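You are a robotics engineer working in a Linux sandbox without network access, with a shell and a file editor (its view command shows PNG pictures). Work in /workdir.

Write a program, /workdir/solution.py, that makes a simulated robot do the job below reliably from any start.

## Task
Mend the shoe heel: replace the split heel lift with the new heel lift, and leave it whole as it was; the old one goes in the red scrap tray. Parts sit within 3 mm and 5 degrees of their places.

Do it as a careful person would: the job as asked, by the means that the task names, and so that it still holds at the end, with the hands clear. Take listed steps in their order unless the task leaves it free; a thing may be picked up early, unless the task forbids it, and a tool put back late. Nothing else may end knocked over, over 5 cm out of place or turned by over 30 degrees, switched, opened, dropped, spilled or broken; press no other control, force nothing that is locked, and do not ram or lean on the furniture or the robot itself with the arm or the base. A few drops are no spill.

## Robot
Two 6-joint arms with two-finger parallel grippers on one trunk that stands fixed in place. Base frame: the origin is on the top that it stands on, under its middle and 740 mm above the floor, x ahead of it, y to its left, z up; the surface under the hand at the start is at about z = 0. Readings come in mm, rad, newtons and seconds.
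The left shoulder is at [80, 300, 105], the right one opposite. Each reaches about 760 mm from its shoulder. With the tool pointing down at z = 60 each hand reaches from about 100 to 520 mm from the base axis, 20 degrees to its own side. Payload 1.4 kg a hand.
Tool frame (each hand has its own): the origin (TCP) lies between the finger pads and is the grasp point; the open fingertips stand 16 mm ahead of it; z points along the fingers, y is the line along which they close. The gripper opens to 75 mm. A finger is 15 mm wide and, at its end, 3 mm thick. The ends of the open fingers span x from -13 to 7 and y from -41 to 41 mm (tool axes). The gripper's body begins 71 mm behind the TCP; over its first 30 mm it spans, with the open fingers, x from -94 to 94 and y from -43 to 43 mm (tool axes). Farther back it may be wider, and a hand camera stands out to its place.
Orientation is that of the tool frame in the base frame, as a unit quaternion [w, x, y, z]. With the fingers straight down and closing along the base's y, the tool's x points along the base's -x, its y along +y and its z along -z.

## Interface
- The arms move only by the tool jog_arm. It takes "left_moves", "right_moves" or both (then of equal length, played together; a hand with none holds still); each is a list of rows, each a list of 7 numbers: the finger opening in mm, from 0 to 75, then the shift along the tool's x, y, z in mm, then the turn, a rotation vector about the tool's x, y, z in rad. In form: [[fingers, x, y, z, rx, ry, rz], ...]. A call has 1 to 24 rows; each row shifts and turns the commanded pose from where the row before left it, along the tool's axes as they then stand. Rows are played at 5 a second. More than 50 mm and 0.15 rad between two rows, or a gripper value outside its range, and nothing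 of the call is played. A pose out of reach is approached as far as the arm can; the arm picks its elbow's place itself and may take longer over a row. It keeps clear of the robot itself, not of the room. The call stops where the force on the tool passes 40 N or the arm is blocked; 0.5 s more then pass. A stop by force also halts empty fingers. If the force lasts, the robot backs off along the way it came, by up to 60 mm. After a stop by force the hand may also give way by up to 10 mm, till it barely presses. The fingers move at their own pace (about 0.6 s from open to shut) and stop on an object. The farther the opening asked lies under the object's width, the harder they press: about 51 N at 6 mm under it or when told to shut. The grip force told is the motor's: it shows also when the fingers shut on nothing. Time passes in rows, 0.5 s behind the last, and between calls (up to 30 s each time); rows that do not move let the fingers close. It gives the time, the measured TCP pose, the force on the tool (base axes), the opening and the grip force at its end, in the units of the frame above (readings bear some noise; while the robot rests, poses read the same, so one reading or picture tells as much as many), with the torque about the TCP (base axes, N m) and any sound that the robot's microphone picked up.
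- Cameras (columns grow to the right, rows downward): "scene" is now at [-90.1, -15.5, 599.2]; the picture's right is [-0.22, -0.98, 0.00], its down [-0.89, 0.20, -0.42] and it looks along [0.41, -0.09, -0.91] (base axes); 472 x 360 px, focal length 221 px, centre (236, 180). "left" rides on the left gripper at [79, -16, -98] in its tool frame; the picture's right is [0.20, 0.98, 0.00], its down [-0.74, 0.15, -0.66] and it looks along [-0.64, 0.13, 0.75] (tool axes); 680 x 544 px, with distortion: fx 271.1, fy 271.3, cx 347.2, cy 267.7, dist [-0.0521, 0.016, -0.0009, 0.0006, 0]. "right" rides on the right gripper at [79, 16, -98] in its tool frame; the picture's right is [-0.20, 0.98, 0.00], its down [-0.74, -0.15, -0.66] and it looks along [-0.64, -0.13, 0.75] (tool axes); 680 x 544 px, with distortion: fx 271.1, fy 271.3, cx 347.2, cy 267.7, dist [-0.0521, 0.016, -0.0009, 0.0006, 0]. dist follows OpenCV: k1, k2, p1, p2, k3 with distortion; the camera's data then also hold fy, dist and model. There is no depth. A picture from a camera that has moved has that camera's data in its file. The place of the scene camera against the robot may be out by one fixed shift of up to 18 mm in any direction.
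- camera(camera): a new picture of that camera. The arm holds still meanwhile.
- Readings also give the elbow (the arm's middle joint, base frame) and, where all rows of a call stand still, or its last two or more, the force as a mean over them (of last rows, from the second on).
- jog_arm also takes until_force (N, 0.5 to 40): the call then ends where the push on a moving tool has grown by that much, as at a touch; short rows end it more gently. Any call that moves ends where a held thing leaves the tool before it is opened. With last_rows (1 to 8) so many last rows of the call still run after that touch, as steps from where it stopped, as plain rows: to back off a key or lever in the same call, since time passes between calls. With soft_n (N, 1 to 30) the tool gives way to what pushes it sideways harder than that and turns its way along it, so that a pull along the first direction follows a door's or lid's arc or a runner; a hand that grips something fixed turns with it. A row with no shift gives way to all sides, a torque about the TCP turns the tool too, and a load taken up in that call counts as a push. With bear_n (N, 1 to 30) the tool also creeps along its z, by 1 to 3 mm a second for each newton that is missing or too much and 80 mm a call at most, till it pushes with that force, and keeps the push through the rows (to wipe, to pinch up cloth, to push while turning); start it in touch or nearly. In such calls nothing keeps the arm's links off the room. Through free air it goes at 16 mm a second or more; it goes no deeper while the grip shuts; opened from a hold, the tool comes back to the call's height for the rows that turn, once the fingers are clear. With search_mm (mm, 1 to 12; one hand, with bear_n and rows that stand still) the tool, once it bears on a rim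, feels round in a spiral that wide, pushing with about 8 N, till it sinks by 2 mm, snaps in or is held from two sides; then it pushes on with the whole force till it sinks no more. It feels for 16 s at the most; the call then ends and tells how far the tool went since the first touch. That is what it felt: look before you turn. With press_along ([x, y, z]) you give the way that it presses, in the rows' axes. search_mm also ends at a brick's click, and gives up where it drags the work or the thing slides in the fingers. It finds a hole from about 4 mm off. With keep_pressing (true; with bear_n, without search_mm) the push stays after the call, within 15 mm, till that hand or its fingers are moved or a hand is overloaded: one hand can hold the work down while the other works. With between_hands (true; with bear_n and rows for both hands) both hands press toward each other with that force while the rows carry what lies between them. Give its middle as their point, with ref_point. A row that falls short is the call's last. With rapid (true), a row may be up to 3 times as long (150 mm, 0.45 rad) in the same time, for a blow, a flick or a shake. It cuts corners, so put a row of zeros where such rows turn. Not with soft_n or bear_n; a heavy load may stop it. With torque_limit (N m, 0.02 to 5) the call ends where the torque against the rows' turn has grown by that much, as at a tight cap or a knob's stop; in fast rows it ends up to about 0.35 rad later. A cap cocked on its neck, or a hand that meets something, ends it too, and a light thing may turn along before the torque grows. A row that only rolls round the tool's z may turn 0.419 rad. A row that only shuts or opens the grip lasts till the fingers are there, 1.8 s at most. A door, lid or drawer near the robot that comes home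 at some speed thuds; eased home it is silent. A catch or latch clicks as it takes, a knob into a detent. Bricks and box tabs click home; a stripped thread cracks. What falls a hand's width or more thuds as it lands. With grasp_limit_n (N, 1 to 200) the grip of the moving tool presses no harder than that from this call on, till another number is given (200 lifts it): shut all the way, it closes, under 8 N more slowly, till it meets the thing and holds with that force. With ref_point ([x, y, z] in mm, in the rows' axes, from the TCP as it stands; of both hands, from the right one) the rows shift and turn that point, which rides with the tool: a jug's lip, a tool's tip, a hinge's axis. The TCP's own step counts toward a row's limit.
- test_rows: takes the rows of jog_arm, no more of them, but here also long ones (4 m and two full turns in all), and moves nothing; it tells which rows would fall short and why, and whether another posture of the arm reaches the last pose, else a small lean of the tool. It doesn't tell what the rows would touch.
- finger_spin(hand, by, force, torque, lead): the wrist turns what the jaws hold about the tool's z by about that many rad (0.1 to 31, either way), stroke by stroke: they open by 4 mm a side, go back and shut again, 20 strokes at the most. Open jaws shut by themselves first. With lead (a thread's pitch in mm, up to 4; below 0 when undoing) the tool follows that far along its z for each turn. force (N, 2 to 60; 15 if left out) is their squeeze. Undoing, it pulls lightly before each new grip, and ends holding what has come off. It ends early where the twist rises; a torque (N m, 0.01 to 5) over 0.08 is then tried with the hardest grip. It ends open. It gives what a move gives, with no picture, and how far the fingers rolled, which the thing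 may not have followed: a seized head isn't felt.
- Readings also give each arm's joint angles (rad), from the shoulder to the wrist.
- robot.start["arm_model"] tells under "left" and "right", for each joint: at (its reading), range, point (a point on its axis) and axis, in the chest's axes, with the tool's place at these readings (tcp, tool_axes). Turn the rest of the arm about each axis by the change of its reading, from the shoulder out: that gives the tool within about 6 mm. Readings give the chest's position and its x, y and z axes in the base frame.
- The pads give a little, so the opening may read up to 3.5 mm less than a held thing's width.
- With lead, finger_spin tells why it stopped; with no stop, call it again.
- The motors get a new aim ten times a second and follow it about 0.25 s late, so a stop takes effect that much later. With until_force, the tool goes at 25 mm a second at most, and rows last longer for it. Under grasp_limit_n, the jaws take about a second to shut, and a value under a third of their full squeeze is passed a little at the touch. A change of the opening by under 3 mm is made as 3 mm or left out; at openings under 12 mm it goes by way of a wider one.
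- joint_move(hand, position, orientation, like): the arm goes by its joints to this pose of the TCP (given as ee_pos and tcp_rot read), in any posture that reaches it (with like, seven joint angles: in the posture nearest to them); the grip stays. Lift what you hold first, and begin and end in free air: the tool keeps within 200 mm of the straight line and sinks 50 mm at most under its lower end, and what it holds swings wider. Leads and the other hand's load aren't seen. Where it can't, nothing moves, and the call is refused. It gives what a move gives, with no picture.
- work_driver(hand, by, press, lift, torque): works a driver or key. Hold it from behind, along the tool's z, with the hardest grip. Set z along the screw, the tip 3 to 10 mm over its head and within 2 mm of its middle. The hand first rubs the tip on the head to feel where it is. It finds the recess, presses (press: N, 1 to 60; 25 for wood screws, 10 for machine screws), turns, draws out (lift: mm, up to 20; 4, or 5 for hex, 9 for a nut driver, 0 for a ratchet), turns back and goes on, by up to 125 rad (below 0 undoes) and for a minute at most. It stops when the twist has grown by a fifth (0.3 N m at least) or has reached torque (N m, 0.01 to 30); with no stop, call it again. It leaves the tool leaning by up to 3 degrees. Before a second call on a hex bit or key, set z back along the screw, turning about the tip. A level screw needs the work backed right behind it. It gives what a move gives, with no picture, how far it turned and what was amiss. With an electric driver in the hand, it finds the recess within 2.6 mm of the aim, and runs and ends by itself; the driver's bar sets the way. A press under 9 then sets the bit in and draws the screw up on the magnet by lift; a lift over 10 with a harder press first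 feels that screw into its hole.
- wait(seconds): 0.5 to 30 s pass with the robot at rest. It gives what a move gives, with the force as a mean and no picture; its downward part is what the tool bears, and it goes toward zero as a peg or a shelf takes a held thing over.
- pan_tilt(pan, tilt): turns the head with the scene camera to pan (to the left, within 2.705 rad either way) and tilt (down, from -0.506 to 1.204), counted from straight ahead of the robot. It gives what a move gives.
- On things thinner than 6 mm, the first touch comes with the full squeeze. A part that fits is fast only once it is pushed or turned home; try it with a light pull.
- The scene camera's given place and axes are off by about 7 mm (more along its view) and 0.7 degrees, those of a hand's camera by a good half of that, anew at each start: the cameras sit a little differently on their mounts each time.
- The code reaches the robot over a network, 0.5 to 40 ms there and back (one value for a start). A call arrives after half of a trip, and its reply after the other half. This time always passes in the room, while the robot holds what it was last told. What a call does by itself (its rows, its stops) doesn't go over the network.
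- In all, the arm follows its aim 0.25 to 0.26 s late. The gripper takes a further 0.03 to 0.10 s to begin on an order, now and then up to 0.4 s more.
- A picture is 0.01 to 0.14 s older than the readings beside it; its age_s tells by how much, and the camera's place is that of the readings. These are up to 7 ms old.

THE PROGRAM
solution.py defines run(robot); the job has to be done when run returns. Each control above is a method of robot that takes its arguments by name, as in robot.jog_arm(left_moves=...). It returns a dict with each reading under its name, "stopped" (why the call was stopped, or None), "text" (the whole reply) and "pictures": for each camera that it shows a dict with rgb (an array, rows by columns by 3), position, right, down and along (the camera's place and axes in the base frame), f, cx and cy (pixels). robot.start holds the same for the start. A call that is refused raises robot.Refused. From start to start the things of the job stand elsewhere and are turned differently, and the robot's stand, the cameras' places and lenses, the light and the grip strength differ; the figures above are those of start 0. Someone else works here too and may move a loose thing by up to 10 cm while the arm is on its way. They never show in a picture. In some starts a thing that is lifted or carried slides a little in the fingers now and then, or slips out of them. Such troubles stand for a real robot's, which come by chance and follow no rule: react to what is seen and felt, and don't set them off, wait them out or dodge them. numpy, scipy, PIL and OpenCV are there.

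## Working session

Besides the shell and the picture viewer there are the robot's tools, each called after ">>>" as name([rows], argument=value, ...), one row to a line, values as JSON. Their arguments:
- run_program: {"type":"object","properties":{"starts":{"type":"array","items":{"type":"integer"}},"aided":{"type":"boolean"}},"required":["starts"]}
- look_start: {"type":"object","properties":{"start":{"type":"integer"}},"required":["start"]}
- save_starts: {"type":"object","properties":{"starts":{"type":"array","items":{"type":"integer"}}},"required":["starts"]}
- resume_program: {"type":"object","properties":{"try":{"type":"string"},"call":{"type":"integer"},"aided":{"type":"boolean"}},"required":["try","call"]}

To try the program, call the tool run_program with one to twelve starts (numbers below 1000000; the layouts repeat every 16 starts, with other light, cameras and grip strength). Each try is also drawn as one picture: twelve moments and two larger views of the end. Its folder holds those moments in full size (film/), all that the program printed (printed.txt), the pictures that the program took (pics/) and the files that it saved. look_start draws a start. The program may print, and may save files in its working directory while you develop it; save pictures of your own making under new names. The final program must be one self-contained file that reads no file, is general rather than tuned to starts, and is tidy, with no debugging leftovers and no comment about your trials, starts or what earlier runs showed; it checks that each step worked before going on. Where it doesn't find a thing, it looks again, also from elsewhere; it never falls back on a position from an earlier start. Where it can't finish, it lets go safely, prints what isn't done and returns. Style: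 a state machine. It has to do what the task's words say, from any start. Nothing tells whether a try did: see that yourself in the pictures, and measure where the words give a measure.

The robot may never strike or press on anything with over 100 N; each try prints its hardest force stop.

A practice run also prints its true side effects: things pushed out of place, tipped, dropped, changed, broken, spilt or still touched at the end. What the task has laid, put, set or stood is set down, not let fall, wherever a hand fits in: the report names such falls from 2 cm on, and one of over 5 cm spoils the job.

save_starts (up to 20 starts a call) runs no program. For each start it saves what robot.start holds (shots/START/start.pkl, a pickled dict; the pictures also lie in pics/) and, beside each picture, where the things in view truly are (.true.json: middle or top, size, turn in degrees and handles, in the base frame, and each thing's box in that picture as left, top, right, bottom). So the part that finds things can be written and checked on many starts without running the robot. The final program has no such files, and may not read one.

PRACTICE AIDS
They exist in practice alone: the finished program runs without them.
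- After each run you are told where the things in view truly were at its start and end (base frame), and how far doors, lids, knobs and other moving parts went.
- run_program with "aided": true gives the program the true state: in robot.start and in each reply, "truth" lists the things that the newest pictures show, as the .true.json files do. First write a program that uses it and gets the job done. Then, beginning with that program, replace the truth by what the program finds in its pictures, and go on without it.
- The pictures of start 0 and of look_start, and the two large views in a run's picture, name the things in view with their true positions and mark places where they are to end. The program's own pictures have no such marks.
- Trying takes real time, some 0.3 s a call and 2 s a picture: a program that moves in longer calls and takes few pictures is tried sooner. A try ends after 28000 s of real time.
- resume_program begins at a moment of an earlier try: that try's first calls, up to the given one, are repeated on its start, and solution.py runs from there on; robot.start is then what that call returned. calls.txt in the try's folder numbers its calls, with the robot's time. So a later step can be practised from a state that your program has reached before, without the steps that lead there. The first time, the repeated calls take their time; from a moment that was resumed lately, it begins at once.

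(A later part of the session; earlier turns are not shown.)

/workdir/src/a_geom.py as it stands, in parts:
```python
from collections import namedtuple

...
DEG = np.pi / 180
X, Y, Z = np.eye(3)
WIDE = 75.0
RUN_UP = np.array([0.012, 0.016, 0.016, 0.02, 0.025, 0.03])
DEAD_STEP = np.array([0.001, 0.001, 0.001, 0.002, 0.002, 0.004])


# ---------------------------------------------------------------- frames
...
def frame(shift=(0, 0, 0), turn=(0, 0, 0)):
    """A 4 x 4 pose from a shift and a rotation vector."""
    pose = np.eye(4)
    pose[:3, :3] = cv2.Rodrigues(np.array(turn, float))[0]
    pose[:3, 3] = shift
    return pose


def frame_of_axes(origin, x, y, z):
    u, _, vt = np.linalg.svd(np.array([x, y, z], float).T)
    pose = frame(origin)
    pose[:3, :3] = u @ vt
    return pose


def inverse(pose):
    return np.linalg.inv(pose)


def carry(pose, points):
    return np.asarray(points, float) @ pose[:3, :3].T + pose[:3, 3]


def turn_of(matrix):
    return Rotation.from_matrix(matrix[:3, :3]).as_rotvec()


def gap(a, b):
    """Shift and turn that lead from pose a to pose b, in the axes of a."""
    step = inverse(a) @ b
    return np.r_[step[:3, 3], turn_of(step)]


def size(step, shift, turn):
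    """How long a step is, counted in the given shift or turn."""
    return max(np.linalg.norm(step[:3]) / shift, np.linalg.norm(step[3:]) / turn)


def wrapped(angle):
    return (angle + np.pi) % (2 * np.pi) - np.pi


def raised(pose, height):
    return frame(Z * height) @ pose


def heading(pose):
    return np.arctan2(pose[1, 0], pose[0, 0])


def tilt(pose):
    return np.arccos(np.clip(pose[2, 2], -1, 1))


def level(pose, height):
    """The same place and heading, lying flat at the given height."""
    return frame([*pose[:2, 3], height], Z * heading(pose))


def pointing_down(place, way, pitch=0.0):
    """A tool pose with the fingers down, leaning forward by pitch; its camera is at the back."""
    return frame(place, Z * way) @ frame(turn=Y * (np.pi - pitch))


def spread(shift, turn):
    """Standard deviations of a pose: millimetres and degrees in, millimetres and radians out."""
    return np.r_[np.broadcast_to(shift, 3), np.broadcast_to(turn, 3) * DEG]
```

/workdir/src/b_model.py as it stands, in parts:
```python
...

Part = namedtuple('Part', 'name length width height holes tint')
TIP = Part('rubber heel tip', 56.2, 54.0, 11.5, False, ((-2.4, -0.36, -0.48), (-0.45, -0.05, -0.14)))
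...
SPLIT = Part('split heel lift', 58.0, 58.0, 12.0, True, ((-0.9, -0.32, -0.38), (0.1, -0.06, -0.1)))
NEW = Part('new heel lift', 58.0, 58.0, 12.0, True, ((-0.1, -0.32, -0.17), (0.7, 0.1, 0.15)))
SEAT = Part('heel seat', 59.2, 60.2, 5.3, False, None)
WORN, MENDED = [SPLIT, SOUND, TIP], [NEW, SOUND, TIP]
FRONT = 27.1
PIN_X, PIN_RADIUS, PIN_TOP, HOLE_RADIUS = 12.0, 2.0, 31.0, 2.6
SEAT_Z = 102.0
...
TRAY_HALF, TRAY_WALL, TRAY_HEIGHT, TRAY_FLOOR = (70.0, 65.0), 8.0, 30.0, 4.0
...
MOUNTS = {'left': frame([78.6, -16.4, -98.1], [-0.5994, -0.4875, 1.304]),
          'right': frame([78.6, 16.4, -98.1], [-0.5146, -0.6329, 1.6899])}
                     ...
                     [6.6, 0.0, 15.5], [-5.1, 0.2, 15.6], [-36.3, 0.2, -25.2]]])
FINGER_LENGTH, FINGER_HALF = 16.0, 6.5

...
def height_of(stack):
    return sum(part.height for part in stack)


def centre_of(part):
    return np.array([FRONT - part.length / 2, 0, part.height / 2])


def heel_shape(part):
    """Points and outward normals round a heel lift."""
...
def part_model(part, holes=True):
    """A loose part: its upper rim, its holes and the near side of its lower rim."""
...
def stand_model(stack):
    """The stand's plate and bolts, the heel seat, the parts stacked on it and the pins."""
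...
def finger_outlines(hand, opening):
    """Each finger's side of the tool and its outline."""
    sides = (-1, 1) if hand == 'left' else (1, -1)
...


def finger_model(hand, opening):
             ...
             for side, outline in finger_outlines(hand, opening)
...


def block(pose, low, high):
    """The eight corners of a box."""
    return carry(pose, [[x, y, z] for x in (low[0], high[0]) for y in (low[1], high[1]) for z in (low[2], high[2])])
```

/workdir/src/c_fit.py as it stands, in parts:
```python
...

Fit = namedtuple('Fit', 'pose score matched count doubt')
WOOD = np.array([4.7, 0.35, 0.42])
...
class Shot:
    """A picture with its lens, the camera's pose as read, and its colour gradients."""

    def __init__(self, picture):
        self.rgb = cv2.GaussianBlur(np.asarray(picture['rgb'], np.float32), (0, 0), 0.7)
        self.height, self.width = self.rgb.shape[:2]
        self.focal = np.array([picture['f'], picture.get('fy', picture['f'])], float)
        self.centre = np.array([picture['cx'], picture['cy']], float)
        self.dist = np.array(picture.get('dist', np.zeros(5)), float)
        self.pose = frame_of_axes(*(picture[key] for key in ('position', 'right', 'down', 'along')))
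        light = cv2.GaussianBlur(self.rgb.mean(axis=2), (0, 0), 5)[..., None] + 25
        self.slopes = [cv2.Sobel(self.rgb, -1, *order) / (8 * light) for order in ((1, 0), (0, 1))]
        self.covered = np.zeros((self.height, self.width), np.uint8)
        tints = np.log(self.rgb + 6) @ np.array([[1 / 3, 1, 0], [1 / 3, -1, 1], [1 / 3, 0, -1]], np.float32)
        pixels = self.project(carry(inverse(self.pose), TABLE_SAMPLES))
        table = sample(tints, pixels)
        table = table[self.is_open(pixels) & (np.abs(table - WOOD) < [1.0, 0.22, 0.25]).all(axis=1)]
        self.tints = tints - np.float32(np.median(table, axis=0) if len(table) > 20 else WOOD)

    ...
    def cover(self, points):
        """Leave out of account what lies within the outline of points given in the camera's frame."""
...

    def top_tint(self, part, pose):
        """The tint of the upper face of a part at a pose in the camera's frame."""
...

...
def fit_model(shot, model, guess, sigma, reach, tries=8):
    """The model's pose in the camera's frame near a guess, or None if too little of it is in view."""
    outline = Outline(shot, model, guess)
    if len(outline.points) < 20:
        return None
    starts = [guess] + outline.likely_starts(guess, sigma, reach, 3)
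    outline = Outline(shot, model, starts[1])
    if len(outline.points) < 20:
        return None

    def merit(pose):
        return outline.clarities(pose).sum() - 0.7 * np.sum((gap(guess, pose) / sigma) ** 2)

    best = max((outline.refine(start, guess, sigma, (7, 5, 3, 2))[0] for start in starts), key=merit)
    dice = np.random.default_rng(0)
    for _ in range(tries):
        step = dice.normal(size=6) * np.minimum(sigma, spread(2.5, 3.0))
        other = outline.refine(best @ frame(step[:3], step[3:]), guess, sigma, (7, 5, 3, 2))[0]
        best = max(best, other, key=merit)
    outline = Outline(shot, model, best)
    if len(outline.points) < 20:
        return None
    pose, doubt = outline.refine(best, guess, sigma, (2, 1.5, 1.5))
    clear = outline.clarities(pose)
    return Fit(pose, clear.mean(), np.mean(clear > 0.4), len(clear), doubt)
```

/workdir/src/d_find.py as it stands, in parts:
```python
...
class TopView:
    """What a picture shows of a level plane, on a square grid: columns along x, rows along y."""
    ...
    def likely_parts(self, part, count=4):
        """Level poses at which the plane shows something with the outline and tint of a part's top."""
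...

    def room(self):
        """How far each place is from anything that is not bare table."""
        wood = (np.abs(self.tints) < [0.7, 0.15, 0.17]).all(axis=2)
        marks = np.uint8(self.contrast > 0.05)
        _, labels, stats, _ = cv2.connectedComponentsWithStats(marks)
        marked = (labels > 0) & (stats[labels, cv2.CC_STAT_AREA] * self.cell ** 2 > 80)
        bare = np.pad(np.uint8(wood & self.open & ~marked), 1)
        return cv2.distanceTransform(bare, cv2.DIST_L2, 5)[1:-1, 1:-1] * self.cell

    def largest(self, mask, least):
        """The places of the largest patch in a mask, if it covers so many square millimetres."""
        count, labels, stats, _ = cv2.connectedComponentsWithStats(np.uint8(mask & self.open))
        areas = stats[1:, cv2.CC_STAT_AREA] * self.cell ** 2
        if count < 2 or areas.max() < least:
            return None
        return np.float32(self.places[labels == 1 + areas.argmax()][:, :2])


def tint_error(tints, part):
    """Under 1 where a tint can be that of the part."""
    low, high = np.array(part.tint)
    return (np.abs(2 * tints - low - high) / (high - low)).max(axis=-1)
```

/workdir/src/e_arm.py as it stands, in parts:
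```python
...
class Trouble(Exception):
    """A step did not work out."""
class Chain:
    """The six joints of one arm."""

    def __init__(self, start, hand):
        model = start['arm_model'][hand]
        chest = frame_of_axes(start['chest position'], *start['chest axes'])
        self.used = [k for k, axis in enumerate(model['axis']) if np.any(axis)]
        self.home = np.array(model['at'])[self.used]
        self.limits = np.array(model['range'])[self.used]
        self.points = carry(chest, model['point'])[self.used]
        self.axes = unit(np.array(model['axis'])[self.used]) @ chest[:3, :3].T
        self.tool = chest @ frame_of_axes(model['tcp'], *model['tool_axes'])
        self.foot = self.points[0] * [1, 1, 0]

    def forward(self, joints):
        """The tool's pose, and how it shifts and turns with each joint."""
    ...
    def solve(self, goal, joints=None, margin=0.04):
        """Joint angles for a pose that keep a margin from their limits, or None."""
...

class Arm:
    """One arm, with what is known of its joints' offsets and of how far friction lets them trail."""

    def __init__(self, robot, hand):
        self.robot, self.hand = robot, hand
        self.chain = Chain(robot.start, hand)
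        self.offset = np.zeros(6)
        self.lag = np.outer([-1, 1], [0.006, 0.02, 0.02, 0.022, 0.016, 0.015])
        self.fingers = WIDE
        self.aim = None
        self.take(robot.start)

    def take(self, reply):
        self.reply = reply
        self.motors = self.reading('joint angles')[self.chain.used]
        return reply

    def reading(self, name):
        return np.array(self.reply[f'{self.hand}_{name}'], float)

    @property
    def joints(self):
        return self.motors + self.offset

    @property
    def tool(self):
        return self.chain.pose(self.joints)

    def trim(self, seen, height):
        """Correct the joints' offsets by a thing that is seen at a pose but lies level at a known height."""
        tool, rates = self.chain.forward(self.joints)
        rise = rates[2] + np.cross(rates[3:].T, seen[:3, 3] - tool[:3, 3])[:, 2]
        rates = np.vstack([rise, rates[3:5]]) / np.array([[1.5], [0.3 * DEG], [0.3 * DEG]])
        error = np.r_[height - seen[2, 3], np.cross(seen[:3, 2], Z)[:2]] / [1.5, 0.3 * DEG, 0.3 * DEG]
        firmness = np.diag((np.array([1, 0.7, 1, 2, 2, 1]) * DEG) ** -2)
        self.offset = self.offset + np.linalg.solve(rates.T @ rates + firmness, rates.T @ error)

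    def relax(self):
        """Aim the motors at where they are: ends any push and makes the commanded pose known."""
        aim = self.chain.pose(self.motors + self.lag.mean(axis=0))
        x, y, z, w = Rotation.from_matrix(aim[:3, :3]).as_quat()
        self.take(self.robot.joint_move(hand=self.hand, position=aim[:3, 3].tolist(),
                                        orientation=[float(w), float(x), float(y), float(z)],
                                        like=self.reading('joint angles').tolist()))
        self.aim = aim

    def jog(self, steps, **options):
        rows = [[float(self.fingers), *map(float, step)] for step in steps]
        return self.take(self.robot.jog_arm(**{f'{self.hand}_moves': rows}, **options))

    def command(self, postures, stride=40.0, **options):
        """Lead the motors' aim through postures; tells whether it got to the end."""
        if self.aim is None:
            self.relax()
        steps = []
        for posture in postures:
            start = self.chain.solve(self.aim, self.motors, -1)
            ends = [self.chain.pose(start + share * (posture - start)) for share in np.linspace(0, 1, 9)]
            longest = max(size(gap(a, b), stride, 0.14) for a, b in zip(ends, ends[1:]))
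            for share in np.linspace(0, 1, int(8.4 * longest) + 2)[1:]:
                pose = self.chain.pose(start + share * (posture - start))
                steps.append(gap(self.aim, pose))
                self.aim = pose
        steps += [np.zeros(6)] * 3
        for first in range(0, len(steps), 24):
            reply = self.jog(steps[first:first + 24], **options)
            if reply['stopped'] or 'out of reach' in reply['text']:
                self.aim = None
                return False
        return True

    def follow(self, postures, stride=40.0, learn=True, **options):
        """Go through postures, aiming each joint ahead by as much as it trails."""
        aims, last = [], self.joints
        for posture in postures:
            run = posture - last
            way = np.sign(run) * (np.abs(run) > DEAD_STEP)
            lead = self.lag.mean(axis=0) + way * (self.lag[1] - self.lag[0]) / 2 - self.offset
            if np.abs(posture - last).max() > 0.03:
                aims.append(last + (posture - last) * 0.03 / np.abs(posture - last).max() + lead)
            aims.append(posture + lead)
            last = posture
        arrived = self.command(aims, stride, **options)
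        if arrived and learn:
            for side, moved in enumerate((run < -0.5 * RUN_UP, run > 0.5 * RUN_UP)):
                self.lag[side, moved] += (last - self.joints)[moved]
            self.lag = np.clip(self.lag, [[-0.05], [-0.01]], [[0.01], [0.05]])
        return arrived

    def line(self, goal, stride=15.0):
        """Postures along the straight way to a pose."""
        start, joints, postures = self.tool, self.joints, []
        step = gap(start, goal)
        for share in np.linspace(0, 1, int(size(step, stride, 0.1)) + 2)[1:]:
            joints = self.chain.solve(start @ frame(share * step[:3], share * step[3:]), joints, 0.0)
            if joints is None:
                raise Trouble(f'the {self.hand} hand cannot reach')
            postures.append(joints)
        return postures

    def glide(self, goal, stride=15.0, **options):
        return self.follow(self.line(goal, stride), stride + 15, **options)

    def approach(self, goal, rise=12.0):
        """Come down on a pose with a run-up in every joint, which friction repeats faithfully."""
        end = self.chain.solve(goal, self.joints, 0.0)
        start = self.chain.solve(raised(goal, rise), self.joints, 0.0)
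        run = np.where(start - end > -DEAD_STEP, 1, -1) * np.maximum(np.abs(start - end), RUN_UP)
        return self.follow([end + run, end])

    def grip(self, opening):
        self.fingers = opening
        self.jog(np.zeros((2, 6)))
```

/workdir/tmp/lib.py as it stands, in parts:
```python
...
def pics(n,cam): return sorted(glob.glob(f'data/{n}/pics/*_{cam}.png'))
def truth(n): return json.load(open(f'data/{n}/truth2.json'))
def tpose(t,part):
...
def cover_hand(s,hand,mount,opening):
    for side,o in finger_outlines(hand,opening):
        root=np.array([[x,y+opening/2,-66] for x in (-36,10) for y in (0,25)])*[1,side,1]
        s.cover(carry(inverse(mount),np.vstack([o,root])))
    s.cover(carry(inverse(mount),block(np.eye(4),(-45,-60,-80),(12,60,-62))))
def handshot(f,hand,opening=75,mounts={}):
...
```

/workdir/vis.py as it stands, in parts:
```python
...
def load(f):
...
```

View /workdir/data/9/film.png

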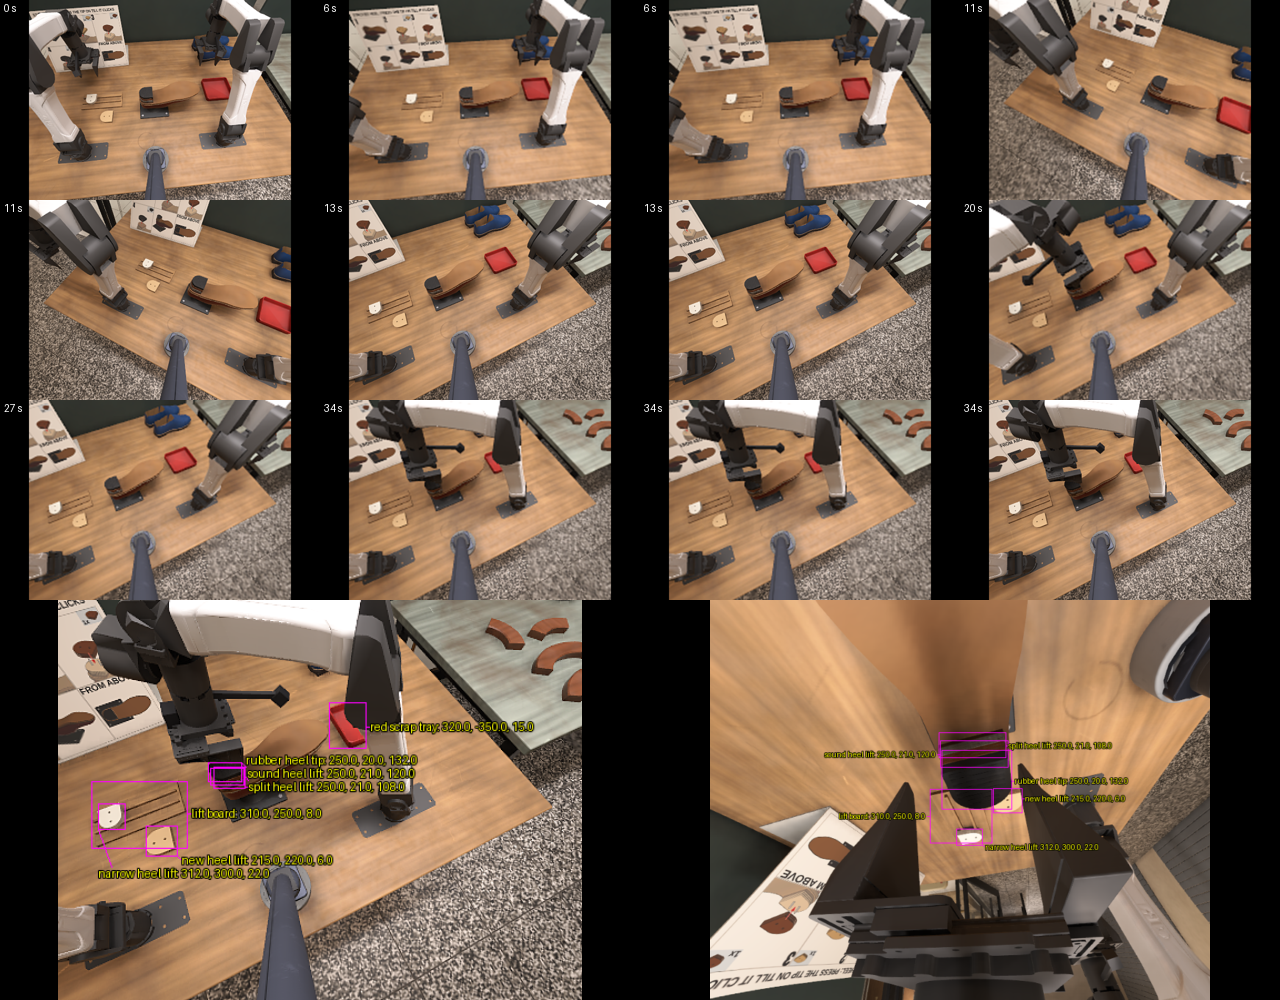

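```bash
cd /workdir; python3 - <<'EOF'
s=open('src/e_arm.py').read()
a=s.index("class Arm:")
s=s[:a]+'''class Arm:
    """One arm, with what is known of its joints' offsets and of how far friction lets them trail."""

    def __init__(self, robot, side):
        self.robot, self.side = robot, side
        self.chain = Chain(robot.start, side)
        self.offset = np.zeros(6)
        self.lag = np.outer([-1, 1], [0.006, 0.02, 0.017, 0.02, 0.016, 0.014])
        self.fingers = WIDE
        self.aim = None
        self.reply = robot.start

    def reading(self, name):
        return np.array(self.reply[f'{self.side}_{name}'], float)

    @property
    def motors(self):
        return self.reading('joint angles')[self.chain.used]

    @property
    def joints(self):
        return self.motors + self.offset

    @property
    def tool(self):
        return self.chain.pose(self.joints)

    def trim(self, seen, height):
        """Correct the joints' offsets by a thing that is seen at a pose but lies level at a known height."""
        tool, rates = self.chain.forward(self.joints)
        rise = rates[2] + np.cross(rates[3:].T, seen[:3, 3] - tool[:3, 3])[:, 2]
        doubt = np.array([1.5, 0.4 * DEG, 0.4 * DEG])
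        rates = np.vstack([rise, rates[3:5]]) / doubt[:, None]
        error = np.r_[height - seen[2, 3], np.cross(seen[:3, 2], Z)[:2]] / doubt
        firmness = np.diag((np.array([1, 0.7, 1, 2, 2, 1]) * DEG) ** -2)
        self.offset = self.offset + np.linalg.solve(rates.T @ rates + firmness, rates.T @ error)

    def relax(self):
        """Aim the motors at where they are, which ends any push and makes the commanded pose known."""
        aim = self.chain.pose(self.motors + self.lag.mean(axis=0))
        x, y, z, w = Rotation.from_matrix(aim[:3, :3]).as_quat().tolist()
        self.reply = self.robot.joint_move(hand=self.side, position=aim[:3, 3].tolist(), orientation=[w, x, y, z],
                                           like=self.reading('joint angles').tolist())
        self.aim = aim

    def jog(self, steps, **options):
        rows = [[float(self.fingers), *map(float, step)] for step in steps]
        self.reply = self.robot.jog_arm(**{f'{self.side}_moves': rows}, **options)
        if self.reply['stopped'] or 'out of reach' in self.reply['text']:
            self.aim = None
            raise Trouble(f"the {self.side} hand stopped: {self.reply['stopped'] or 'out of reach'}")

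    def command(self, postures, stride):
        """Lead the motors' aim through postures and let the joints come to rest."""
        if self.aim is None:
            self.relax()
        steps, start = [], self.chain.solve(self.aim, self.motors, -1)
        for posture in postures:
            ends = [self.chain.pose(start + share * (posture - start)) for share in np.linspace(0, 1, 9)]
            longest = max(size(gap(a, b), stride, 0.14) for a, b in zip(ends, ends[1:]))
            for share in np.linspace(0, 1, int(8.2 * longest) + 2)[1:]:
                pose = self.chain.pose(start + share * (posture - start))
                steps.append(gap(self.aim, pose))
                self.aim = pose
            start = posture
        steps += [np.zeros(6)] * 2
        for first in range(0, len(steps), 24):
            self.jog(steps[first:first + 24])

    def follow(self, postures, stride=40.0, free=True):
        """Go through postures, aiming each joint ahead by as much as it trails. A move in free air tells how much."""
        aims, last, was = [], self.joints, np.zeros(6)
        for posture in postures:
            run = posture - last
            way = np.sign(run) * (np.abs(run) > DEAD_STEP)
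            lead = self.lag.mean(axis=0) + way * (self.lag[1] - self.lag[0]) / 2 - self.offset
            if (way != was).any() and np.abs(run).max() > 0.05:
                aims.append(last + run * 0.025 / np.abs(run).max() + lead)
            aims.append(posture + lead)
            last, was = posture, way
        self.command(aims, stride)
        if free:
            for row, moved in zip(self.lag, (run < -0.5 * RUN_UP, run > 0.5 * RUN_UP)):
                row[moved] += 0.5 * np.clip(last - self.joints, -0.015, 0.015)[moved]
            self.lag = np.clip(self.lag, [[-0.045], [-0.01]], [[0.01], [0.045]])

    def posture(self, goal, joints=None):
        joints = self.chain.solve(goal, self.joints if joints is None else joints, 0.0)
        if joints is None:
            raise Trouble(f'the {self.side} hand cannot reach')
        return joints

    def line(self, start, goal, stride):
        """Postures along the straight way from a posture to a pose."""
        origin, postures = self.chain.pose(start), [start]
        step = gap(origin, goal)
        for share in np.linspace(0, 1, int(size(step, stride, 0.12)) + 2)[1:]:
            postures.append(self.posture(origin @ frame(share * step[:3], share * step[3:]), postures[-1]))
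        return postures[1:]

    def glide(self, goal, stride=15.0, free=True):
        self.follow(self.line(self.joints, goal, stride), stride + 20, free)

    def approach(self, goal):
        """Come down on a pose with a run-up in every joint: friction spoils smaller steps."""
        end = self.posture(goal)
        run = self.posture(raised(goal, 12)) - end
        self.follow([end + np.where(run > -DEAD_STEP, 1, -1) * np.maximum(np.abs(run), RUN_UP), end])

    def ease(self):
        """End a push where the hand stands."""
        self.follow([self.joints], free=False)

    def grip(self, opening):
        self.fingers = opening
        self.jog(np.zeros((3, 6)))
'''
s=s.replace("def __init__(self, start, hand):\n        model = start['arm_model'][hand]","def __init__(self, start, side):\n        model = start['arm_model'][side]")
open('src/e_arm.py','w').write(s)

s=open('src/d_find.py').read()
a=s.index("    def room(self):")
s=s[:a]+'''    def tray(self):
        """The pose at which the tray covers the most red and the least else, or None."""
        evidence = np.float32(self.open * np.where(self.tints[..., 1] > 0.45, 1, -1))
        reach, turns, votes = int(100 / self.cell), np.arange(12) * 15 * DEG, []
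        for turn in turns:
            corners = cv2.boxPoints(((reach, reach), 2 * np.array(TRAY_HALF) / self.cell, turn / DEG))
            stencil = np.zeros((2 * reach + 1, 2 * reach + 1), np.float32)
            cv2.fillConvexPoly(stencil, np.int32(corners.round()), 1)
            stencil = cv2.GaussianBlur(stencil / stencil.sum(), (0, 0), 4 / self.cell)
            votes.append(cv2.filter2D(evidence, -1, stencil, borderType=cv2.BORDER_CONSTANT))
        way, row, column = np.unravel_index(np.argmax(votes), np.shape(votes))
        return frame(self.places[row, column] * [1, 1, 0], Z * turns[way]) if np.max(votes) > 0.4 else None

    def leaflet(self):
        """The block that the leaflet fills, leaning back from the near edge of the largest white patch."""
        white = (self.tints[..., 0] > -0.15) & (self.tints[..., 1] < -0.1) & (self.tints[..., 2] < -0.12)
        count, labels, stats, _ = cv2.connectedComponentsWithStats(np.uint8(white & self.open))
        areas = stats[1:, cv2.CC_STAT_AREA] * self.cell ** 2
        if count < 2 or areas.max() < 150 ** 2:
            return None
        patch = np.float32(self.places[labels == 1 + areas.argmax()][:, :2])
        corners = cv2.approxPolyDP(cv2.convexHull(patch), 12, True)[:, 0]
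        sides = np.roll(corners, -1, axis=0) - corners
        near = np.argmax(-sides[:, 1])
        foot = frame([*(corners[near] + sides[near] / 2), 0], Z * np.arctan2(sides[near, 0], -sides[near, 1]))
        half = max(np.linalg.norm(sides[near]) / 2, 215)
        return Block(foot @ frame(turn=Y * 20 * DEG), (0, -half, 0), (150, half, 300), 5.0)

'''+s[a:]
a=s.index("    def largest("); b=s.index("def tint_error")
s=s[:a].rstrip()+"\n\n\n"+s[b:]
s+='''

def sight_parts(shot, part, centre, half, coarse=False):
    """Where a picture shows a part with its underside near a place: scores and poses, the best first."""
    view, found = TopView(shot, centre + Z * part.height, half, 3.0 if coarse else 2.0), []
    sigma = spread([6, 6, 4], [3, 3, 10]) if coarse else spread(8, 10)
    for guess in view.likely_parts(part):
        fit = fit_model(shot, part_model(part, not coarse), inverse(shot.pose) @ guess, sigma, 4 if coarse else 8)
        if fit and tint_error(shot.top_tint(part, fit.pose), part) < 1:
            found.append((fit.score, shot.pose @ fit.pose))
    return sorted(found, key=lambda pair: -pair[0])


def sight_stand(shot, stack, centre, half, coarse=False):
    """The best fit of the stand, begun wherever the top of its stack seems to be."""
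    top, height = stack[-1] if stack else SEAT, height_of(stack)
    view = TopView(shot, [*centre[:2], SEAT_Z + height], half, 3.0 if coarse else 2.0)
    sigma, reach, tries = (spread([6, 6, 10], [1, 1, 8]), 6, 3) if coarse else (spread(7, 4), 24, 24)
    return best_of(fit_model(shot, stand_model(stack), inverse(shot.pose) @ raised(guess, top.height - height),
                             sigma, reach, tries) for guess in view.likely_parts(top, 5 if coarse else 2))
'''
open('src/d_find.py','w').write(s)

s=open('src/c_fit.py').read()
s=s.replace("Fit = namedtuple('Fit', 'pose score matched count doubt')","Fit = namedtuple('Fit', 'pose score count doubt')")
s=s.replace("    return Fit(pose, clear.mean(), np.mean(clear > 0.4), len(clear), doubt)\n","""    return Fit(pose, clear.mean(), len(clear), doubt)


def best_of(fits):
    return max(filter(None, fits), key=lambda fit: fit.score, default=None)


def scores(fit, least):
    return fit is not None and fit.score >= least
""")
s=s.replace("def __init__(self, picture):","def __init__(self, picture, pose=None):")
s=s.replace("""        self.pose = frame_of_axes(*(picture[key] for key in ('position', 'right', 'down', 'along')))
""","""        given = frame_of_axes(*(picture[key] for key in ('position', 'right', 'down', 'along')))
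        self.pose = given if pose is None else pose
""")
open('src/c_fit.py','w').write(s)

s=open('src/b_model.py').read()
a=s.index("def block(")
s=s[:a]+'''def corners_of(low, high):
    return np.array([[x, y, z] for x in (low[0], high[0]) for y in (low[1], high[1]) for z in (low[2], high[2])], float)


def outline_of(part):
    """Points round the lower and the upper rim of a part."""
    flat = heel_shape(part)[0]
    return np.vstack([np.c_[flat, np.full(len(flat), height)] for height in (0.0, part.height)])


def gripper_points(hand, opening):
    """Points on the fingers, the gripper's body and its camera."""
    sections = [corners_of((-6.5, 0, 16), (6.5, 2.5, 16)), corners_of((-25, 0, -11), (9, 7.5, -11)),
                corners_of((-38, 0, -51), (9, 24.5, -51)), corners_of((-38, 0, -66), (9, 24.5, -66))]
    finger = np.vstack([np.linspace(a[::2], b[::2], 3).reshape(-1, 3) for a, b in zip(sections, sections[1:])])
    finger += Y * opening / 2
    body = [[x, y, z] for x in (-40, 0, 40) for y in (-43, 0, 43) for z in (-71, -101, -140)]
    camera = MOUNTS[hand][:3, 3]
    return np.vstack([finger, finger * [1, -1, 1], body, camera - 25 * X, camera + corners_of([-16] * 3, [16] * 3)])


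def shoe_blocks(stand, stack):
    return [Block(stand, (-16, -10, -SEAT_Z), (50, 10, -26), 25.0),
            Block(stand, (-30, -29, 0), (FRONT, 29, max(PIN_TOP, height_of(stack))), 0.0),
            Block(stand, (75, -23, -60), (207, 23, 5), 25.0)]


def clearance(points, blocks):
    """The least distance of points from rounded blocks."""
    distances = [np.inf]
    for block in blocks:
        local = carry(inverse(block.pose), points)
        outside = np.maximum(block.low - local, local - block.high)
        distance = np.linalg.norm(np.maximum(outside, 0), axis=-1) + np.minimum(outside.max(axis=-1), 0)
        distances.append(distance.min() - block.rounding)
    return min(distances)


def grip_on(part, turn, pitch):
    """The tool's pose on a part: across its sides near the pins, or from its front to its back."""
    x = 6.0 if abs(np.cos(turn)) > 0.5 else centre_of(part)[0]
    tips = [x, 0, GRIP_HEIGHT + FINGER_HALF * abs(np.sin(pitch))]
    return pointing_down(tips, turn, pitch) @ frame(-Z * FINGER_LENGTH)
'''
s=s.replace("FINGER_LENGTH, FINGER_HALF = 16.0, 6.5","FINGER_LENGTH, FINGER_HALF, GRIP_HEIGHT = 16.0, 6.5, 2.5")
s=s.replace("Part = namedtuple(","Block = namedtuple('Block', 'pose low high rounding')\nPart = namedtuple(")
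s=s.replace("SEAT = Part('heel seat', 59.2, 60.2, 5.3, False, None)","SEAT = Part('heel seat', 59.2, 60.2, 5.3, False, ((-2.6, -0.5, -0.6), (0.2, 0.7, 0.4)))")
open('src/b_model.py','w').write(s)
EOF
cat > src/f_hand.py <<'EOF'
# ---------------------------------------------------------------- the hands

class World:
    """What is known of the things on the table."""

    def __init__(self):
        self.stack = list(WORN)
        self.lying = {}
        self.leads = {}
        self.tray = None
        self.fixed = [Block(np.eye(4), (0, 0, 0), (0, 0, 700), 45.0)]


class Hand(Arm):
    """An arm with its camera and the part that it holds."""

    def __init__(self, robot, side, world):
        super().__init__(robot, side)
        self.world = world
        self.outward = 1 if side == 'left' else -1
        self.mount = MOUNTS[side]
        self.stand = None
        self.held = self.in_hand = None
        self.resting = False
        world.fixed.append(Block(frame(self.chain.foot), (0, 0, 0), (0, 0, 130), 60.0))

    # ---- seeing

    def calibrate(self, picture):
        """Find how the camera sits from where it sees the open fingers."""
        fit = fit_model(Shot(picture), finger_model(self.side, WIDE), inverse(MOUNTS[self.side]), spread(4, 0.4), 20)
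        if scores(fit, 0.7):
            self.mount = inverse(fit.pose)
        return scores(fit, 0.7)

    def look(self):
        """A picture without the gripper; the pose of a held part is measured anew and the part left out too."""
        self.reply = self.robot.camera(camera=self.side)
        self.check_hold()
        shot, back = Shot(self.reply['pictures'][self.side], self.tool @ self.mount), inverse(self.mount)
        opening = self.reading('opening')
        shot.cover(carry(back, corners_of((-45, -60, -110), (25, 60, -62))))
        if self.held:
            self.see_held(shot)
            shot.cover(carry(back @ self.in_hand, outline_of(self.held)))
        for side, outline in finger_outlines(self.side, opening):
            root = corners_of((-36, opening / 2, -66), (10, opening / 2 + 25, -66)) * [1, side, 1]
            shot.cover(carry(back, np.vstack([outline, root])))
        return shot

    def see_held(self, shot):
        guess = inverse(self.mount) @ self.in_hand
        fit = fit_model(shot, part_model(self.held), guess, spread(3, 4), 12)
        if not scores(fit, 0.85):
            swung = [inverse(self.mount) @ frame(Z * 12, Y * angle * DEG) @ frame(-Z * 12) @ self.in_hand
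                     for angle in (-30, -15, 0, 15, 30)]
            fit = best_of([fit] + [fit_model(shot, part_model(self.held), pose, spread(6, 8), 24) for pose in swung])
        if not scores(fit, 0.6):
            raise Trouble(f'the {self.held.name} does not show in the fingers')
        self.in_hand = self.mount @ fit.pose

    def see_stand(self, shot, stack, search=True):
        """Measure where the stand is; it is level, so it also tells how the hand is really turned."""
        fit = fit_model(shot, stand_model(stack), inverse(shot.pose) @ self.stand, spread(5, 2.5), 20)
        if search and not scores(fit, 0.9):
            fit = best_of([fit, sight_stand(shot, stack, self.stand[:3, 3], 90)])
        if not scores(fit, 0.75) or fit.count < 60:
            return False
        self.trim(shot.pose @ fit.pose, SEAT_Z)
        shot.pose = self.tool @ self.mount
        self.stand = shot.pose @ fit.pose
        return True

    def see_part(self, shot, part, near):
        """The pose of a part that should lie close to a known pose, or None."""
        fit = fit_model(shot, part_model(part), inverse(shot.pose) @ near, spread(4, 4), 16)
        if scores(fit, 0.75) and tint_error(shot.top_tint(part, fit.pose), part) < 1:
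            return shot.pose @ fit.pose
        return None

    # ---- finding the way

    def obstacles(self, without=None):
        parts = [Block(pose, (0, 0, 0), (0, 0, -20), 36.0) for part, pose in self.world.lying.items() if part != without]
        return self.world.fixed + parts + ([] if self.stand is None else shoe_blocks(self.stand, self.world.stack))

    def points(self):
        points = gripper_points(self.side, self.reading('opening'))
        return np.vstack([points, carry(self.in_hand, outline_of(self.held))]) if self.held else points

    def room_at(self, pose, points, without=None, rise=40.0):
        """How clear of everything the hand keeps on its way straight down to a pose; below 0 out of reach."""
        if self.chain.solve(pose) is None or self.chain.solve(raised(pose, rise)) is None:
            return -np.inf
        return clearance(carry(pose, points) + np.arange(0, 130, 15)[:, None, None] * Z, self.obstacles(without))

    def over(self, pose, height):
        """A pose straight above another, leaning outward as far as the arm needs to get there."""
        place = np.r_[pose[:2, 3], max(height, pose[2, 3])]
        bearing = self.chain.bearing(place)
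        for lean in np.arange(0, 45, 5) * DEG:
            lifted = frame(place, lean * np.array([np.sin(bearing), -np.cos(bearing), 0])) @ frame(-pose[:3, 3]) @ pose
            if self.chain.solve(lifted) is not None:
                return lifted
        return pose

    def around(self, radius, bearing, height, pitch):
        """A pose by its distance and bearing from the arm's foot, facing away from it."""
        place = self.chain.foot + [radius * np.cos(bearing), radius * np.sin(bearing), height]
        return pointing_down(place, bearing, pitch)

    def crossing(self, postures):
        """The least clearance on the way through postures, low things on the table included."""
        poses = [self.chain.pose(joints) for a, b in zip(postures, postures[1:])
                 for joints in np.linspace(a, b, int(np.abs(b - a).max() / 0.06) + 2)]
        points = np.array([carry(pose, self.points()) for pose in poses])
        return min(clearance(points, self.obstacles()), points[..., 2].min() - LOW_THINGS)

    def travel(self, goal):
        """Go up, across and down to a pose, no higher than it takes to keep clear of everything."""
        start, end, ways = self.joints, self.chain.solve(goal, margin=0.0), []
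        if end is None:
            raise Trouble(f'the {self.side} hand cannot reach')
        for height, draw_in in [(height, False) for height in (0, 85, 120, 155, 190, 215)] + [(190, True), (215, True)]:
            try:
                up, down = (self.line(joints, self.over(self.chain.pose(joints), height), 30) for joints in (start, end))
                inner = [self.posture(self.around(260, self.chain.bearing(pose[:3, 3]), height, 20 * DEG), self.chain.home)
                         for pose in (self.tool, goal) if draw_in]
            except Trouble:
                continue
            room = self.crossing([up[-1], *inner, down[-1]])
            ways.append((room, up + inner + down[::-1] + [end]))
            if room > 22:
                break
        room, way = max(ways, key=lambda pair: pair[0], default=(-np.inf, None))
        if room < 3:
            raise Trouble(f'the {self.side} hand has no clear way')
        self.resting = False
        self.follow([b for a, b in zip([start] + way, way) if np.abs(b - a).max() > 0.002] or [end])
        if size(gap(self.tool, goal), 25, 10 * DEG) > 1:
            self.aim = None
            raise Trouble(f'the {self.side} hand was held back on its way')

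    def rest(self):
        if not self.resting:
            self.travel(self.around(280, self.outward * 105 * DEG, 185, 15 * DEG))
            self.resting = True

    def viewpoint(self, place):
        """A free pose from which the camera sees a place past the shoe, or None."""
        bearing, points = self.chain.bearing(place), self.points()
        for distance in (200, 260):
            for turn in np.array([0, 35, -35, 70, -70, 100, -100]) * DEG:
                for pitch in np.array([5, 20, -10, 35]) * DEG:
                    pose = pointing_down(place, bearing + turn, pitch)
                    pose = pose @ frame(-self.mount[:3, 3] - distance * np.array([-0.36, 0, 0.93]))
                    ray = np.linspace(carry(pose, self.mount[:3, 3]), place, 16)[:-4]
                    if (self.chain.solve(pose) is not None and clearance(carry(pose, points), self.obstacles()) > 25
                            and clearance(ray, shoe_blocks(self.stand, self.world.stack)) > 15):
                        return pose
        return None

    # ---- handling

    def jog(self, steps, **options):
        try:
            super().jog(steps, **options)
        finally:
            self.check_hold()

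    def check_hold(self):
        if self.held and self.reading('opening') < self.held.width - 10:
            part, self.held = self.held, None
            self.world.leads[part] = [carry(self.tool @ self.in_hand, centre_of(part) * X)]
            raise Trouble(f'the {part.name} slipped out of the fingers')

    def close_on(self, part, pose):
        self.grip(0.0)
        if not -5 < self.reading('opening') - part.width < 4:
            raise Trouble(f'the fingers did not close on the {part.name}')
        self.held, self.in_hand = part, inverse(self.tool) @ pose

    def let_go(self, opening=WIDE):
        """Open the fingers and draw them up clear of the part; gives where it was left."""
        self.ease()
        pose, self.held = self.tool @ self.in_hand, None
        self.grip(opening)
        self.glide(self.over(self.tool, self.tool[2, 3] + 35))
        return pose

    def push_down(self, depth, stride=5.0):
        """Aim so far straight down; gives how far the hand stayed above that."""
        goal = raised(self.tool, -depth)
        self.glide(goal, stride, free=False)
        return self.tool[2, 3] - goal[2, 3]

    def set_down(self, pose, opening=WIDE):
        """Lower the held part on to a pose until something bears it, and let go."""
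        goal = pose @ inverse(self.in_hand)
        self.travel(raised(goal, 45))
        self.look()
        goal = pose @ inverse(self.in_hand)
        self.glide(raised(goal, 5), 10)
        while self.push_down(12) < 6:
            if self.tool[2, 3] < goal[2, 3] - 25:
                raise Trouble(f'nothing bears the {self.held.name}')
        return self.let_go(opening)
EOF
cat > src/g_job.py <<'EOF'
# ---------------------------------------------------------------- the job

class Job:
    """The state machine: each state does one step, checks it and returns the next state."""

    def __init__(self, robot):
        self.robot, self.world = robot, World()
        self.left, self.right = self.hands = [Hand(robot, side, self.world) for side in ('left', 'right')]
        self.scrapped = self.clicked = False
        self.tried = Counter()

    def run(self):
        state, steps = self.survey, Counter()
        while state:
            steps['all'] += 1
            try:
                state = state()
            except (Trouble, self.robot.Refused) as trouble:
                print(f'{state.__name__}: {trouble}')
                steps['failed'] += 1
                state = self.recover
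            if state and (steps['failed'] > MOST_FAILURES or steps['all'] > MOST_STEPS):
                state = self.give_up()

    # ---- what is to be done

    def holder(self):
        return next((hand for hand in self.hands if hand.held), None)

    def owner(self, part):
        """The hand that brings a part to where it belongs."""
        return self.right if part == SPLIT else self.left

    def wanted(self):
        """The part that is to be moved next."""
        stack = self.world.stack
        if stack != MENDED[:len(stack)]:
            return stack[-1]
        if not self.scrapped:
            return SPLIT
        return MENDED[len(stack)] if len(stack) < len(MENDED) else None

    def use(self, hand):
        for other in self.hands:
            if other is not hand:
                other.rest()
        return hand

    def seat_for(self, hand, layer):
        return hand.stand @ frame(Z * height_of(self.world.stack[:layer]))

    def tray_pose(self, hand, in_hand):
        """A pose for the old lift in the tray at which the hand can hold it, or None."""
        points = gripper_points(hand.side, SPLIT.width)
        way = hand.chain.bearing(self.world.tray[:3, 3]) + np.pi - heading(inverse(in_hand))
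        for turn in np.array([0, 45, -45, 90, -90]) * DEG:
            pose = frame(self.world.tray[:3, 3] + Z * TRAY_FLOOR, Z * (way + turn)) @ frame(-centre_of(SPLIT) * X)
            if hand.room_at(pose @ inverse(in_hand), points) > 10:
                return pose
        return None

    def can_deliver(self, hand, part, in_hand):
        """Whether a hand that holds a part like this can put it where it belongs."""
        if part == SPLIT:
            return self.tray_pose(hand, in_hand) is not None
        tool = self.seat_for(hand, len(self.world.stack)) @ inverse(in_hand)
        upright = -5 * DEG < np.arcsin(tool[:3, 2] @ hand.stand[:3, 0]) < 32 * DEG
        return (hand is self.left and upright and abs(wrapped(heading(inverse(in_hand)) - np.pi)) < 20 * DEG
                and hand.chain.solve(tool) is not None and hand.chain.solve(raised(tool, 55)) is not None)

    def grips_for(self, hand, part, pose, direct=False):
        """Ways to grip a lying part, the best first: room round the hand counts, and not having to regrip."""
        points, grips = gripper_points(hand.side, WIDE), []
        for turn in (0,) if direct else (0, 180, 90, -90):
            for pitch in (15,) if direct else (15, 20, 10, 25, 5, 30, 0, -10, -20):
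                grip = grip_on(part, turn * DEG, pitch * DEG)
                room = hand.room_at(pose @ grip, points, part)
                if room > 2:
                    delivers = self.can_deliver(hand, part, inverse(grip))
                    merit = min(room, 14) + 7 * delivers - 0.1 * abs(pitch - 15) - 2 * (turn % 180 != 0)
                    if delivers or not direct:
                        grips.append((merit - 5 * self.tried[part, hand.side, turn], turn, grip))
        return sorted(grips, key=lambda entry: -entry[0])

    def scene_shots(self):
        for hand in self.hands:
            hand.rest()
        for pan in (0.3, -0.3):
            self.robot.pan_tilt(pan=pan, tilt=1.15)
            yield Shot(self.robot.camera(camera='scene')['pictures']['scene'])

    # ---- states

    def survey(self):
        """Find the stand, the tray, the leaflet and the new lift."""
        for hand in self.hands:
            if not hand.calibrate(self.robot.start['pictures'][hand.side]):
                hand.rest()
                hand.calibrate(self.robot.camera(camera=hand.side)['pictures'][hand.side])
            if not hand.resting:
                hand.glide(hand.around(280, hand.chain.bearing(hand.tool[:3, 3]), 185, 15 * DEG), 30)
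        shots = list(self.scene_shots())
        stands = [(sight_stand(shot, WORN, WORKPLACE, 400, True), shot) for shot in shots]
        stands = [level(shot.pose @ fit.pose, SEAT_Z) for fit, shot in stands if scores(fit, 0.82)]
        trays = [tray for shot in shots[::-1] if (tray := TopView(shot, WORKPLACE + 20 * Z, 600, 4).tray()) is not None]
        if not stands or not trays:
            raise Trouble('the shoe or the tray is not in sight')
        self.left.stand = self.right.stand = stands[0]
        self.world.tray = trays[0]
        self.world.fixed += filter(None, [TopView(shots[0], WORKPLACE + 250 * X, 600, 5).leaflet()])
        found = sight_parts(shots[0], NEW, WORKPLACE, 450, True)
        if found and found[0][0] > 0.9:
            self.world.lying[NEW] = found[0][1]
        return self.choose

    def choose(self):
        hand, part = self.holder(), self.wanted()
        if self.world.tray is None:
            return self.survey
        if hand:
            if hand.held != part or not self.can_deliver(hand, part, hand.in_hand):
                return self.park
            return self.scrap if part == SPLIT else self.put_on
        if part is None:
            return self.finish if self.clicked else self.press_home
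        if part in self.world.stack:
            return self.take_off
        return self.pick_up if part in self.world.lying else self.search

    def take_off(self):
        """Grip the top part of the heel by its sides and draw it off the pins."""
        stack = self.world.stack
        part, layer = stack[-1], len(stack) - 1
        hand = self.use(self.owner(part))
        turn = 0.0 if hand is self.left else np.pi
        grips = [grip_on(part, turn, pitch * DEG) for pitch in (15, 18, 21, 24, 27, 30)]
        grip = next((grip for grip in grips
                     if hand.chain.solve(raised(self.seat_for(hand, layer) @ grip, 50)) is not None), grips[-1])

        def goal():
            if not hand.see_stand(hand.look(), stack):
                raise Trouble('the heel is not in sight')
            return self.seat_for(hand, layer) @ grip

        hand.grip(WIDE)
        hand.travel(hand.over(self.seat_for(hand, layer) @ grip, 195))
        hand.glide(raised(goal(), 22))
        self.home_in(hand, goal, [3.0, 2.0, 1.3])
        hand.close_on(part, self.seat_for(hand, layer))
        start = hand.tool
        clear = PIN_TOP - height_of(stack[:layer]) + 8
        for pull in (clear + 8, clear + 30, clear + 55):
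            hand.glide(hand.over(start, start[2, 3] + pull), 6, free=False)
            if hand.tool[2, 3] - start[2, 3] > clear:
                break
        else:
            hand.let_go()
            raise Trouble(f'the {part.name} does not come off')
        stack.pop()
        self.clicked = False
        hand.glide(hand.over(start, 190))
        if not hand.see_stand(hand.look(), stack):
            raise Trouble('the heel does not look as it should')
        return self.choose

    def home_in(self, hand, goal, within):
        """Come down on a goal that is measured anew each time, until the hand is close enough to it."""
        target = goal()
        for attempt in range(8):
            hand.approach(target)
            target = goal()
            miss = carry(inverse(hand.stand), [hand.tool[:3, 3], target[:3, 3]])
            slack = 1 + max(attempt - 2, 0) * 0.25
            if (np.abs(miss[0] - miss[1]) < slack * np.array(within)).all() and size(gap(hand.tool, target), 9, 2 * DEG) < slack:
                return
        raise Trouble('the hand does not get close enough')

    def park(self):
        """Set the held part down on bare table, turned so that it can be taken from there to where it belongs."""
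        hand = self.use(self.holder())
        part, owner = hand.held, self.owner(hand.held)
        outward = (65, 95, 35, 0, -30) if hand is owner else (-45, -70, -25)
        for bearing in np.array(outward) * DEG * hand.outward:
            hand.travel(hand.around(280 if hand is owner else 340, bearing, 185, 15 * DEG))
            view = TopView(hand.look(), hand.tool[:3, 3] * [1, 1, 0], 200, 2.0)
            room, places = view.room()[::6, ::6].ravel(), view.places[::6, ::6].reshape(-1, 3)
            merit = np.minimum(room, 62) - 0.05 * np.linalg.norm(places - hand.tool[:3, 3] * [1, 1, 0], axis=1)
            for place in [places[k] for k in np.argsort(-merit) if room[k] > 50][:40]:
                for turn in np.array([0, 30, -30, 60, -60, 90, -90]) * DEG:
                    pose = frame(place, Z * (owner.chain.bearing(place) + turn))
                    tool = pose @ inverse(hand.in_hand)
                    if (hand.room_at(tool, gripper_points(hand.side, WIDE)) > 20
                            and self.grips_for(owner, part, pose, direct=True)):
                        self.world.lying[part] = hand.set_down(pose)
                        return self.choose
        raise Trouble(f'there is no room to set the {part.name} down')

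    def scrap(self):
        """Lay the split lift in the tray."""
        hand = self.use(self.holder())
        for attempt in range(3):
            above = hand.over(self.tray_pose(hand, hand.in_hand) @ inverse(hand.in_hand), 170)
            hand.travel(above)
            tray = TopView(hand.look(), self.world.tray[:3, 3] + 20 * Z, 260, 3.0).tray()
            if tray is None:
                self.robot.pan_tilt(pan=-0.4, tilt=1.15)
                hand.rest()
                shot = Shot(self.robot.camera(camera='scene')['pictures']['scene'])
                tray = TopView(shot, WORKPLACE + 20 * Z, 600, 4).tray()
                self.world.tray = self.world.tray if tray is None else tray
                raise Trouble('the tray is not where it was')
            moved, self.world.tray = np.linalg.norm(tray[:3, 3] - self.world.tray[:3, 3]), tray
            if not self.can_deliver(hand, SPLIT, hand.in_hand):
                return self.choose
            if moved < 25:
                break
        self.world.lying[SPLIT] = hand.set_down(self.tray_pose(hand, hand.in_hand), SPLIT.width + 10)
        hand.glide(hand.over(hand.tool, 130))
        hand.grip(WIDE)
        shot = hand.look()
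        self.note(hand, shot, SPLIT, hand.see_part(shot, SPLIT, self.world.lying[SPLIT]))
        return self.choose

    def note(self, hand, shot, part, pose):
        """Take note of where a picture shows a part: nowhere, on the pins, in the tray or lying loose."""
        self.world.lying.pop(part, None)
        if pose is None:
            return
        self.world.leads.pop(part, None)
        if size(gap(self.seat_for(hand, len(self.world.stack)), pose), 5, 8 * DEG) < 1:
            self.world.stack.append(part)
            return
        tray = TopView(shot, pose[:3, 3] * [1, 1, 0] + 20 * Z, 140, 3.0).tray() if part == SPLIT else None
        if tray is not None and np.abs(carry(inverse(tray) @ pose, centre_of(part)))[:2].max() < 42 and tilt(pose) < 12 * DEG:
            self.scrapped = True
        else:
            self.world.lying[part] = pose

    def search(self):
        """Look for the wanted part: where it was last, wherever the head camera suggests, then all round."""
        part = self.wanted()
        leads = list(self.world.leads.pop(part, []))
        leads += [place * [1, 1, 0] for place in leads]
        found = [pair for shot in self.scene_shots() for pair in sight_parts(shot, part, WORKPLACE, 500, True)]
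        found.sort(key=lambda pair: -pair[0])
        leads = [pose[:3, 3] for score, pose in found if score > 0.9][:2] + leads
        leads += list(carry(raised(self.left.stand, -SEAT_Z), [[20, 90, 0], [-70, 70, 0], [140, 90, 0]]))
        leads += [pose[:3, 3] for score, pose in found if 0.75 < score <= 0.9][:3]
        leads += [hand.around(radius, hand.outward * bearing * DEG, 0, 0)[:3, 3] for hand in (self.owner(part), *self.hands)
                  for radius in (220, 380) for bearing in (-60, -20, 20, 60, 100)]
        seen = []
        for place in leads:
            if all(np.linalg.norm(place - other) > 25 for other in seen) and self.inspect(part, place):
                return self.choose
            seen.append(place)
        raise Trouble(f'the {part.name} is nowhere to be seen')

    def inspect(self, part, place):
        """Look closely for a part round a place; tells whether it is there."""
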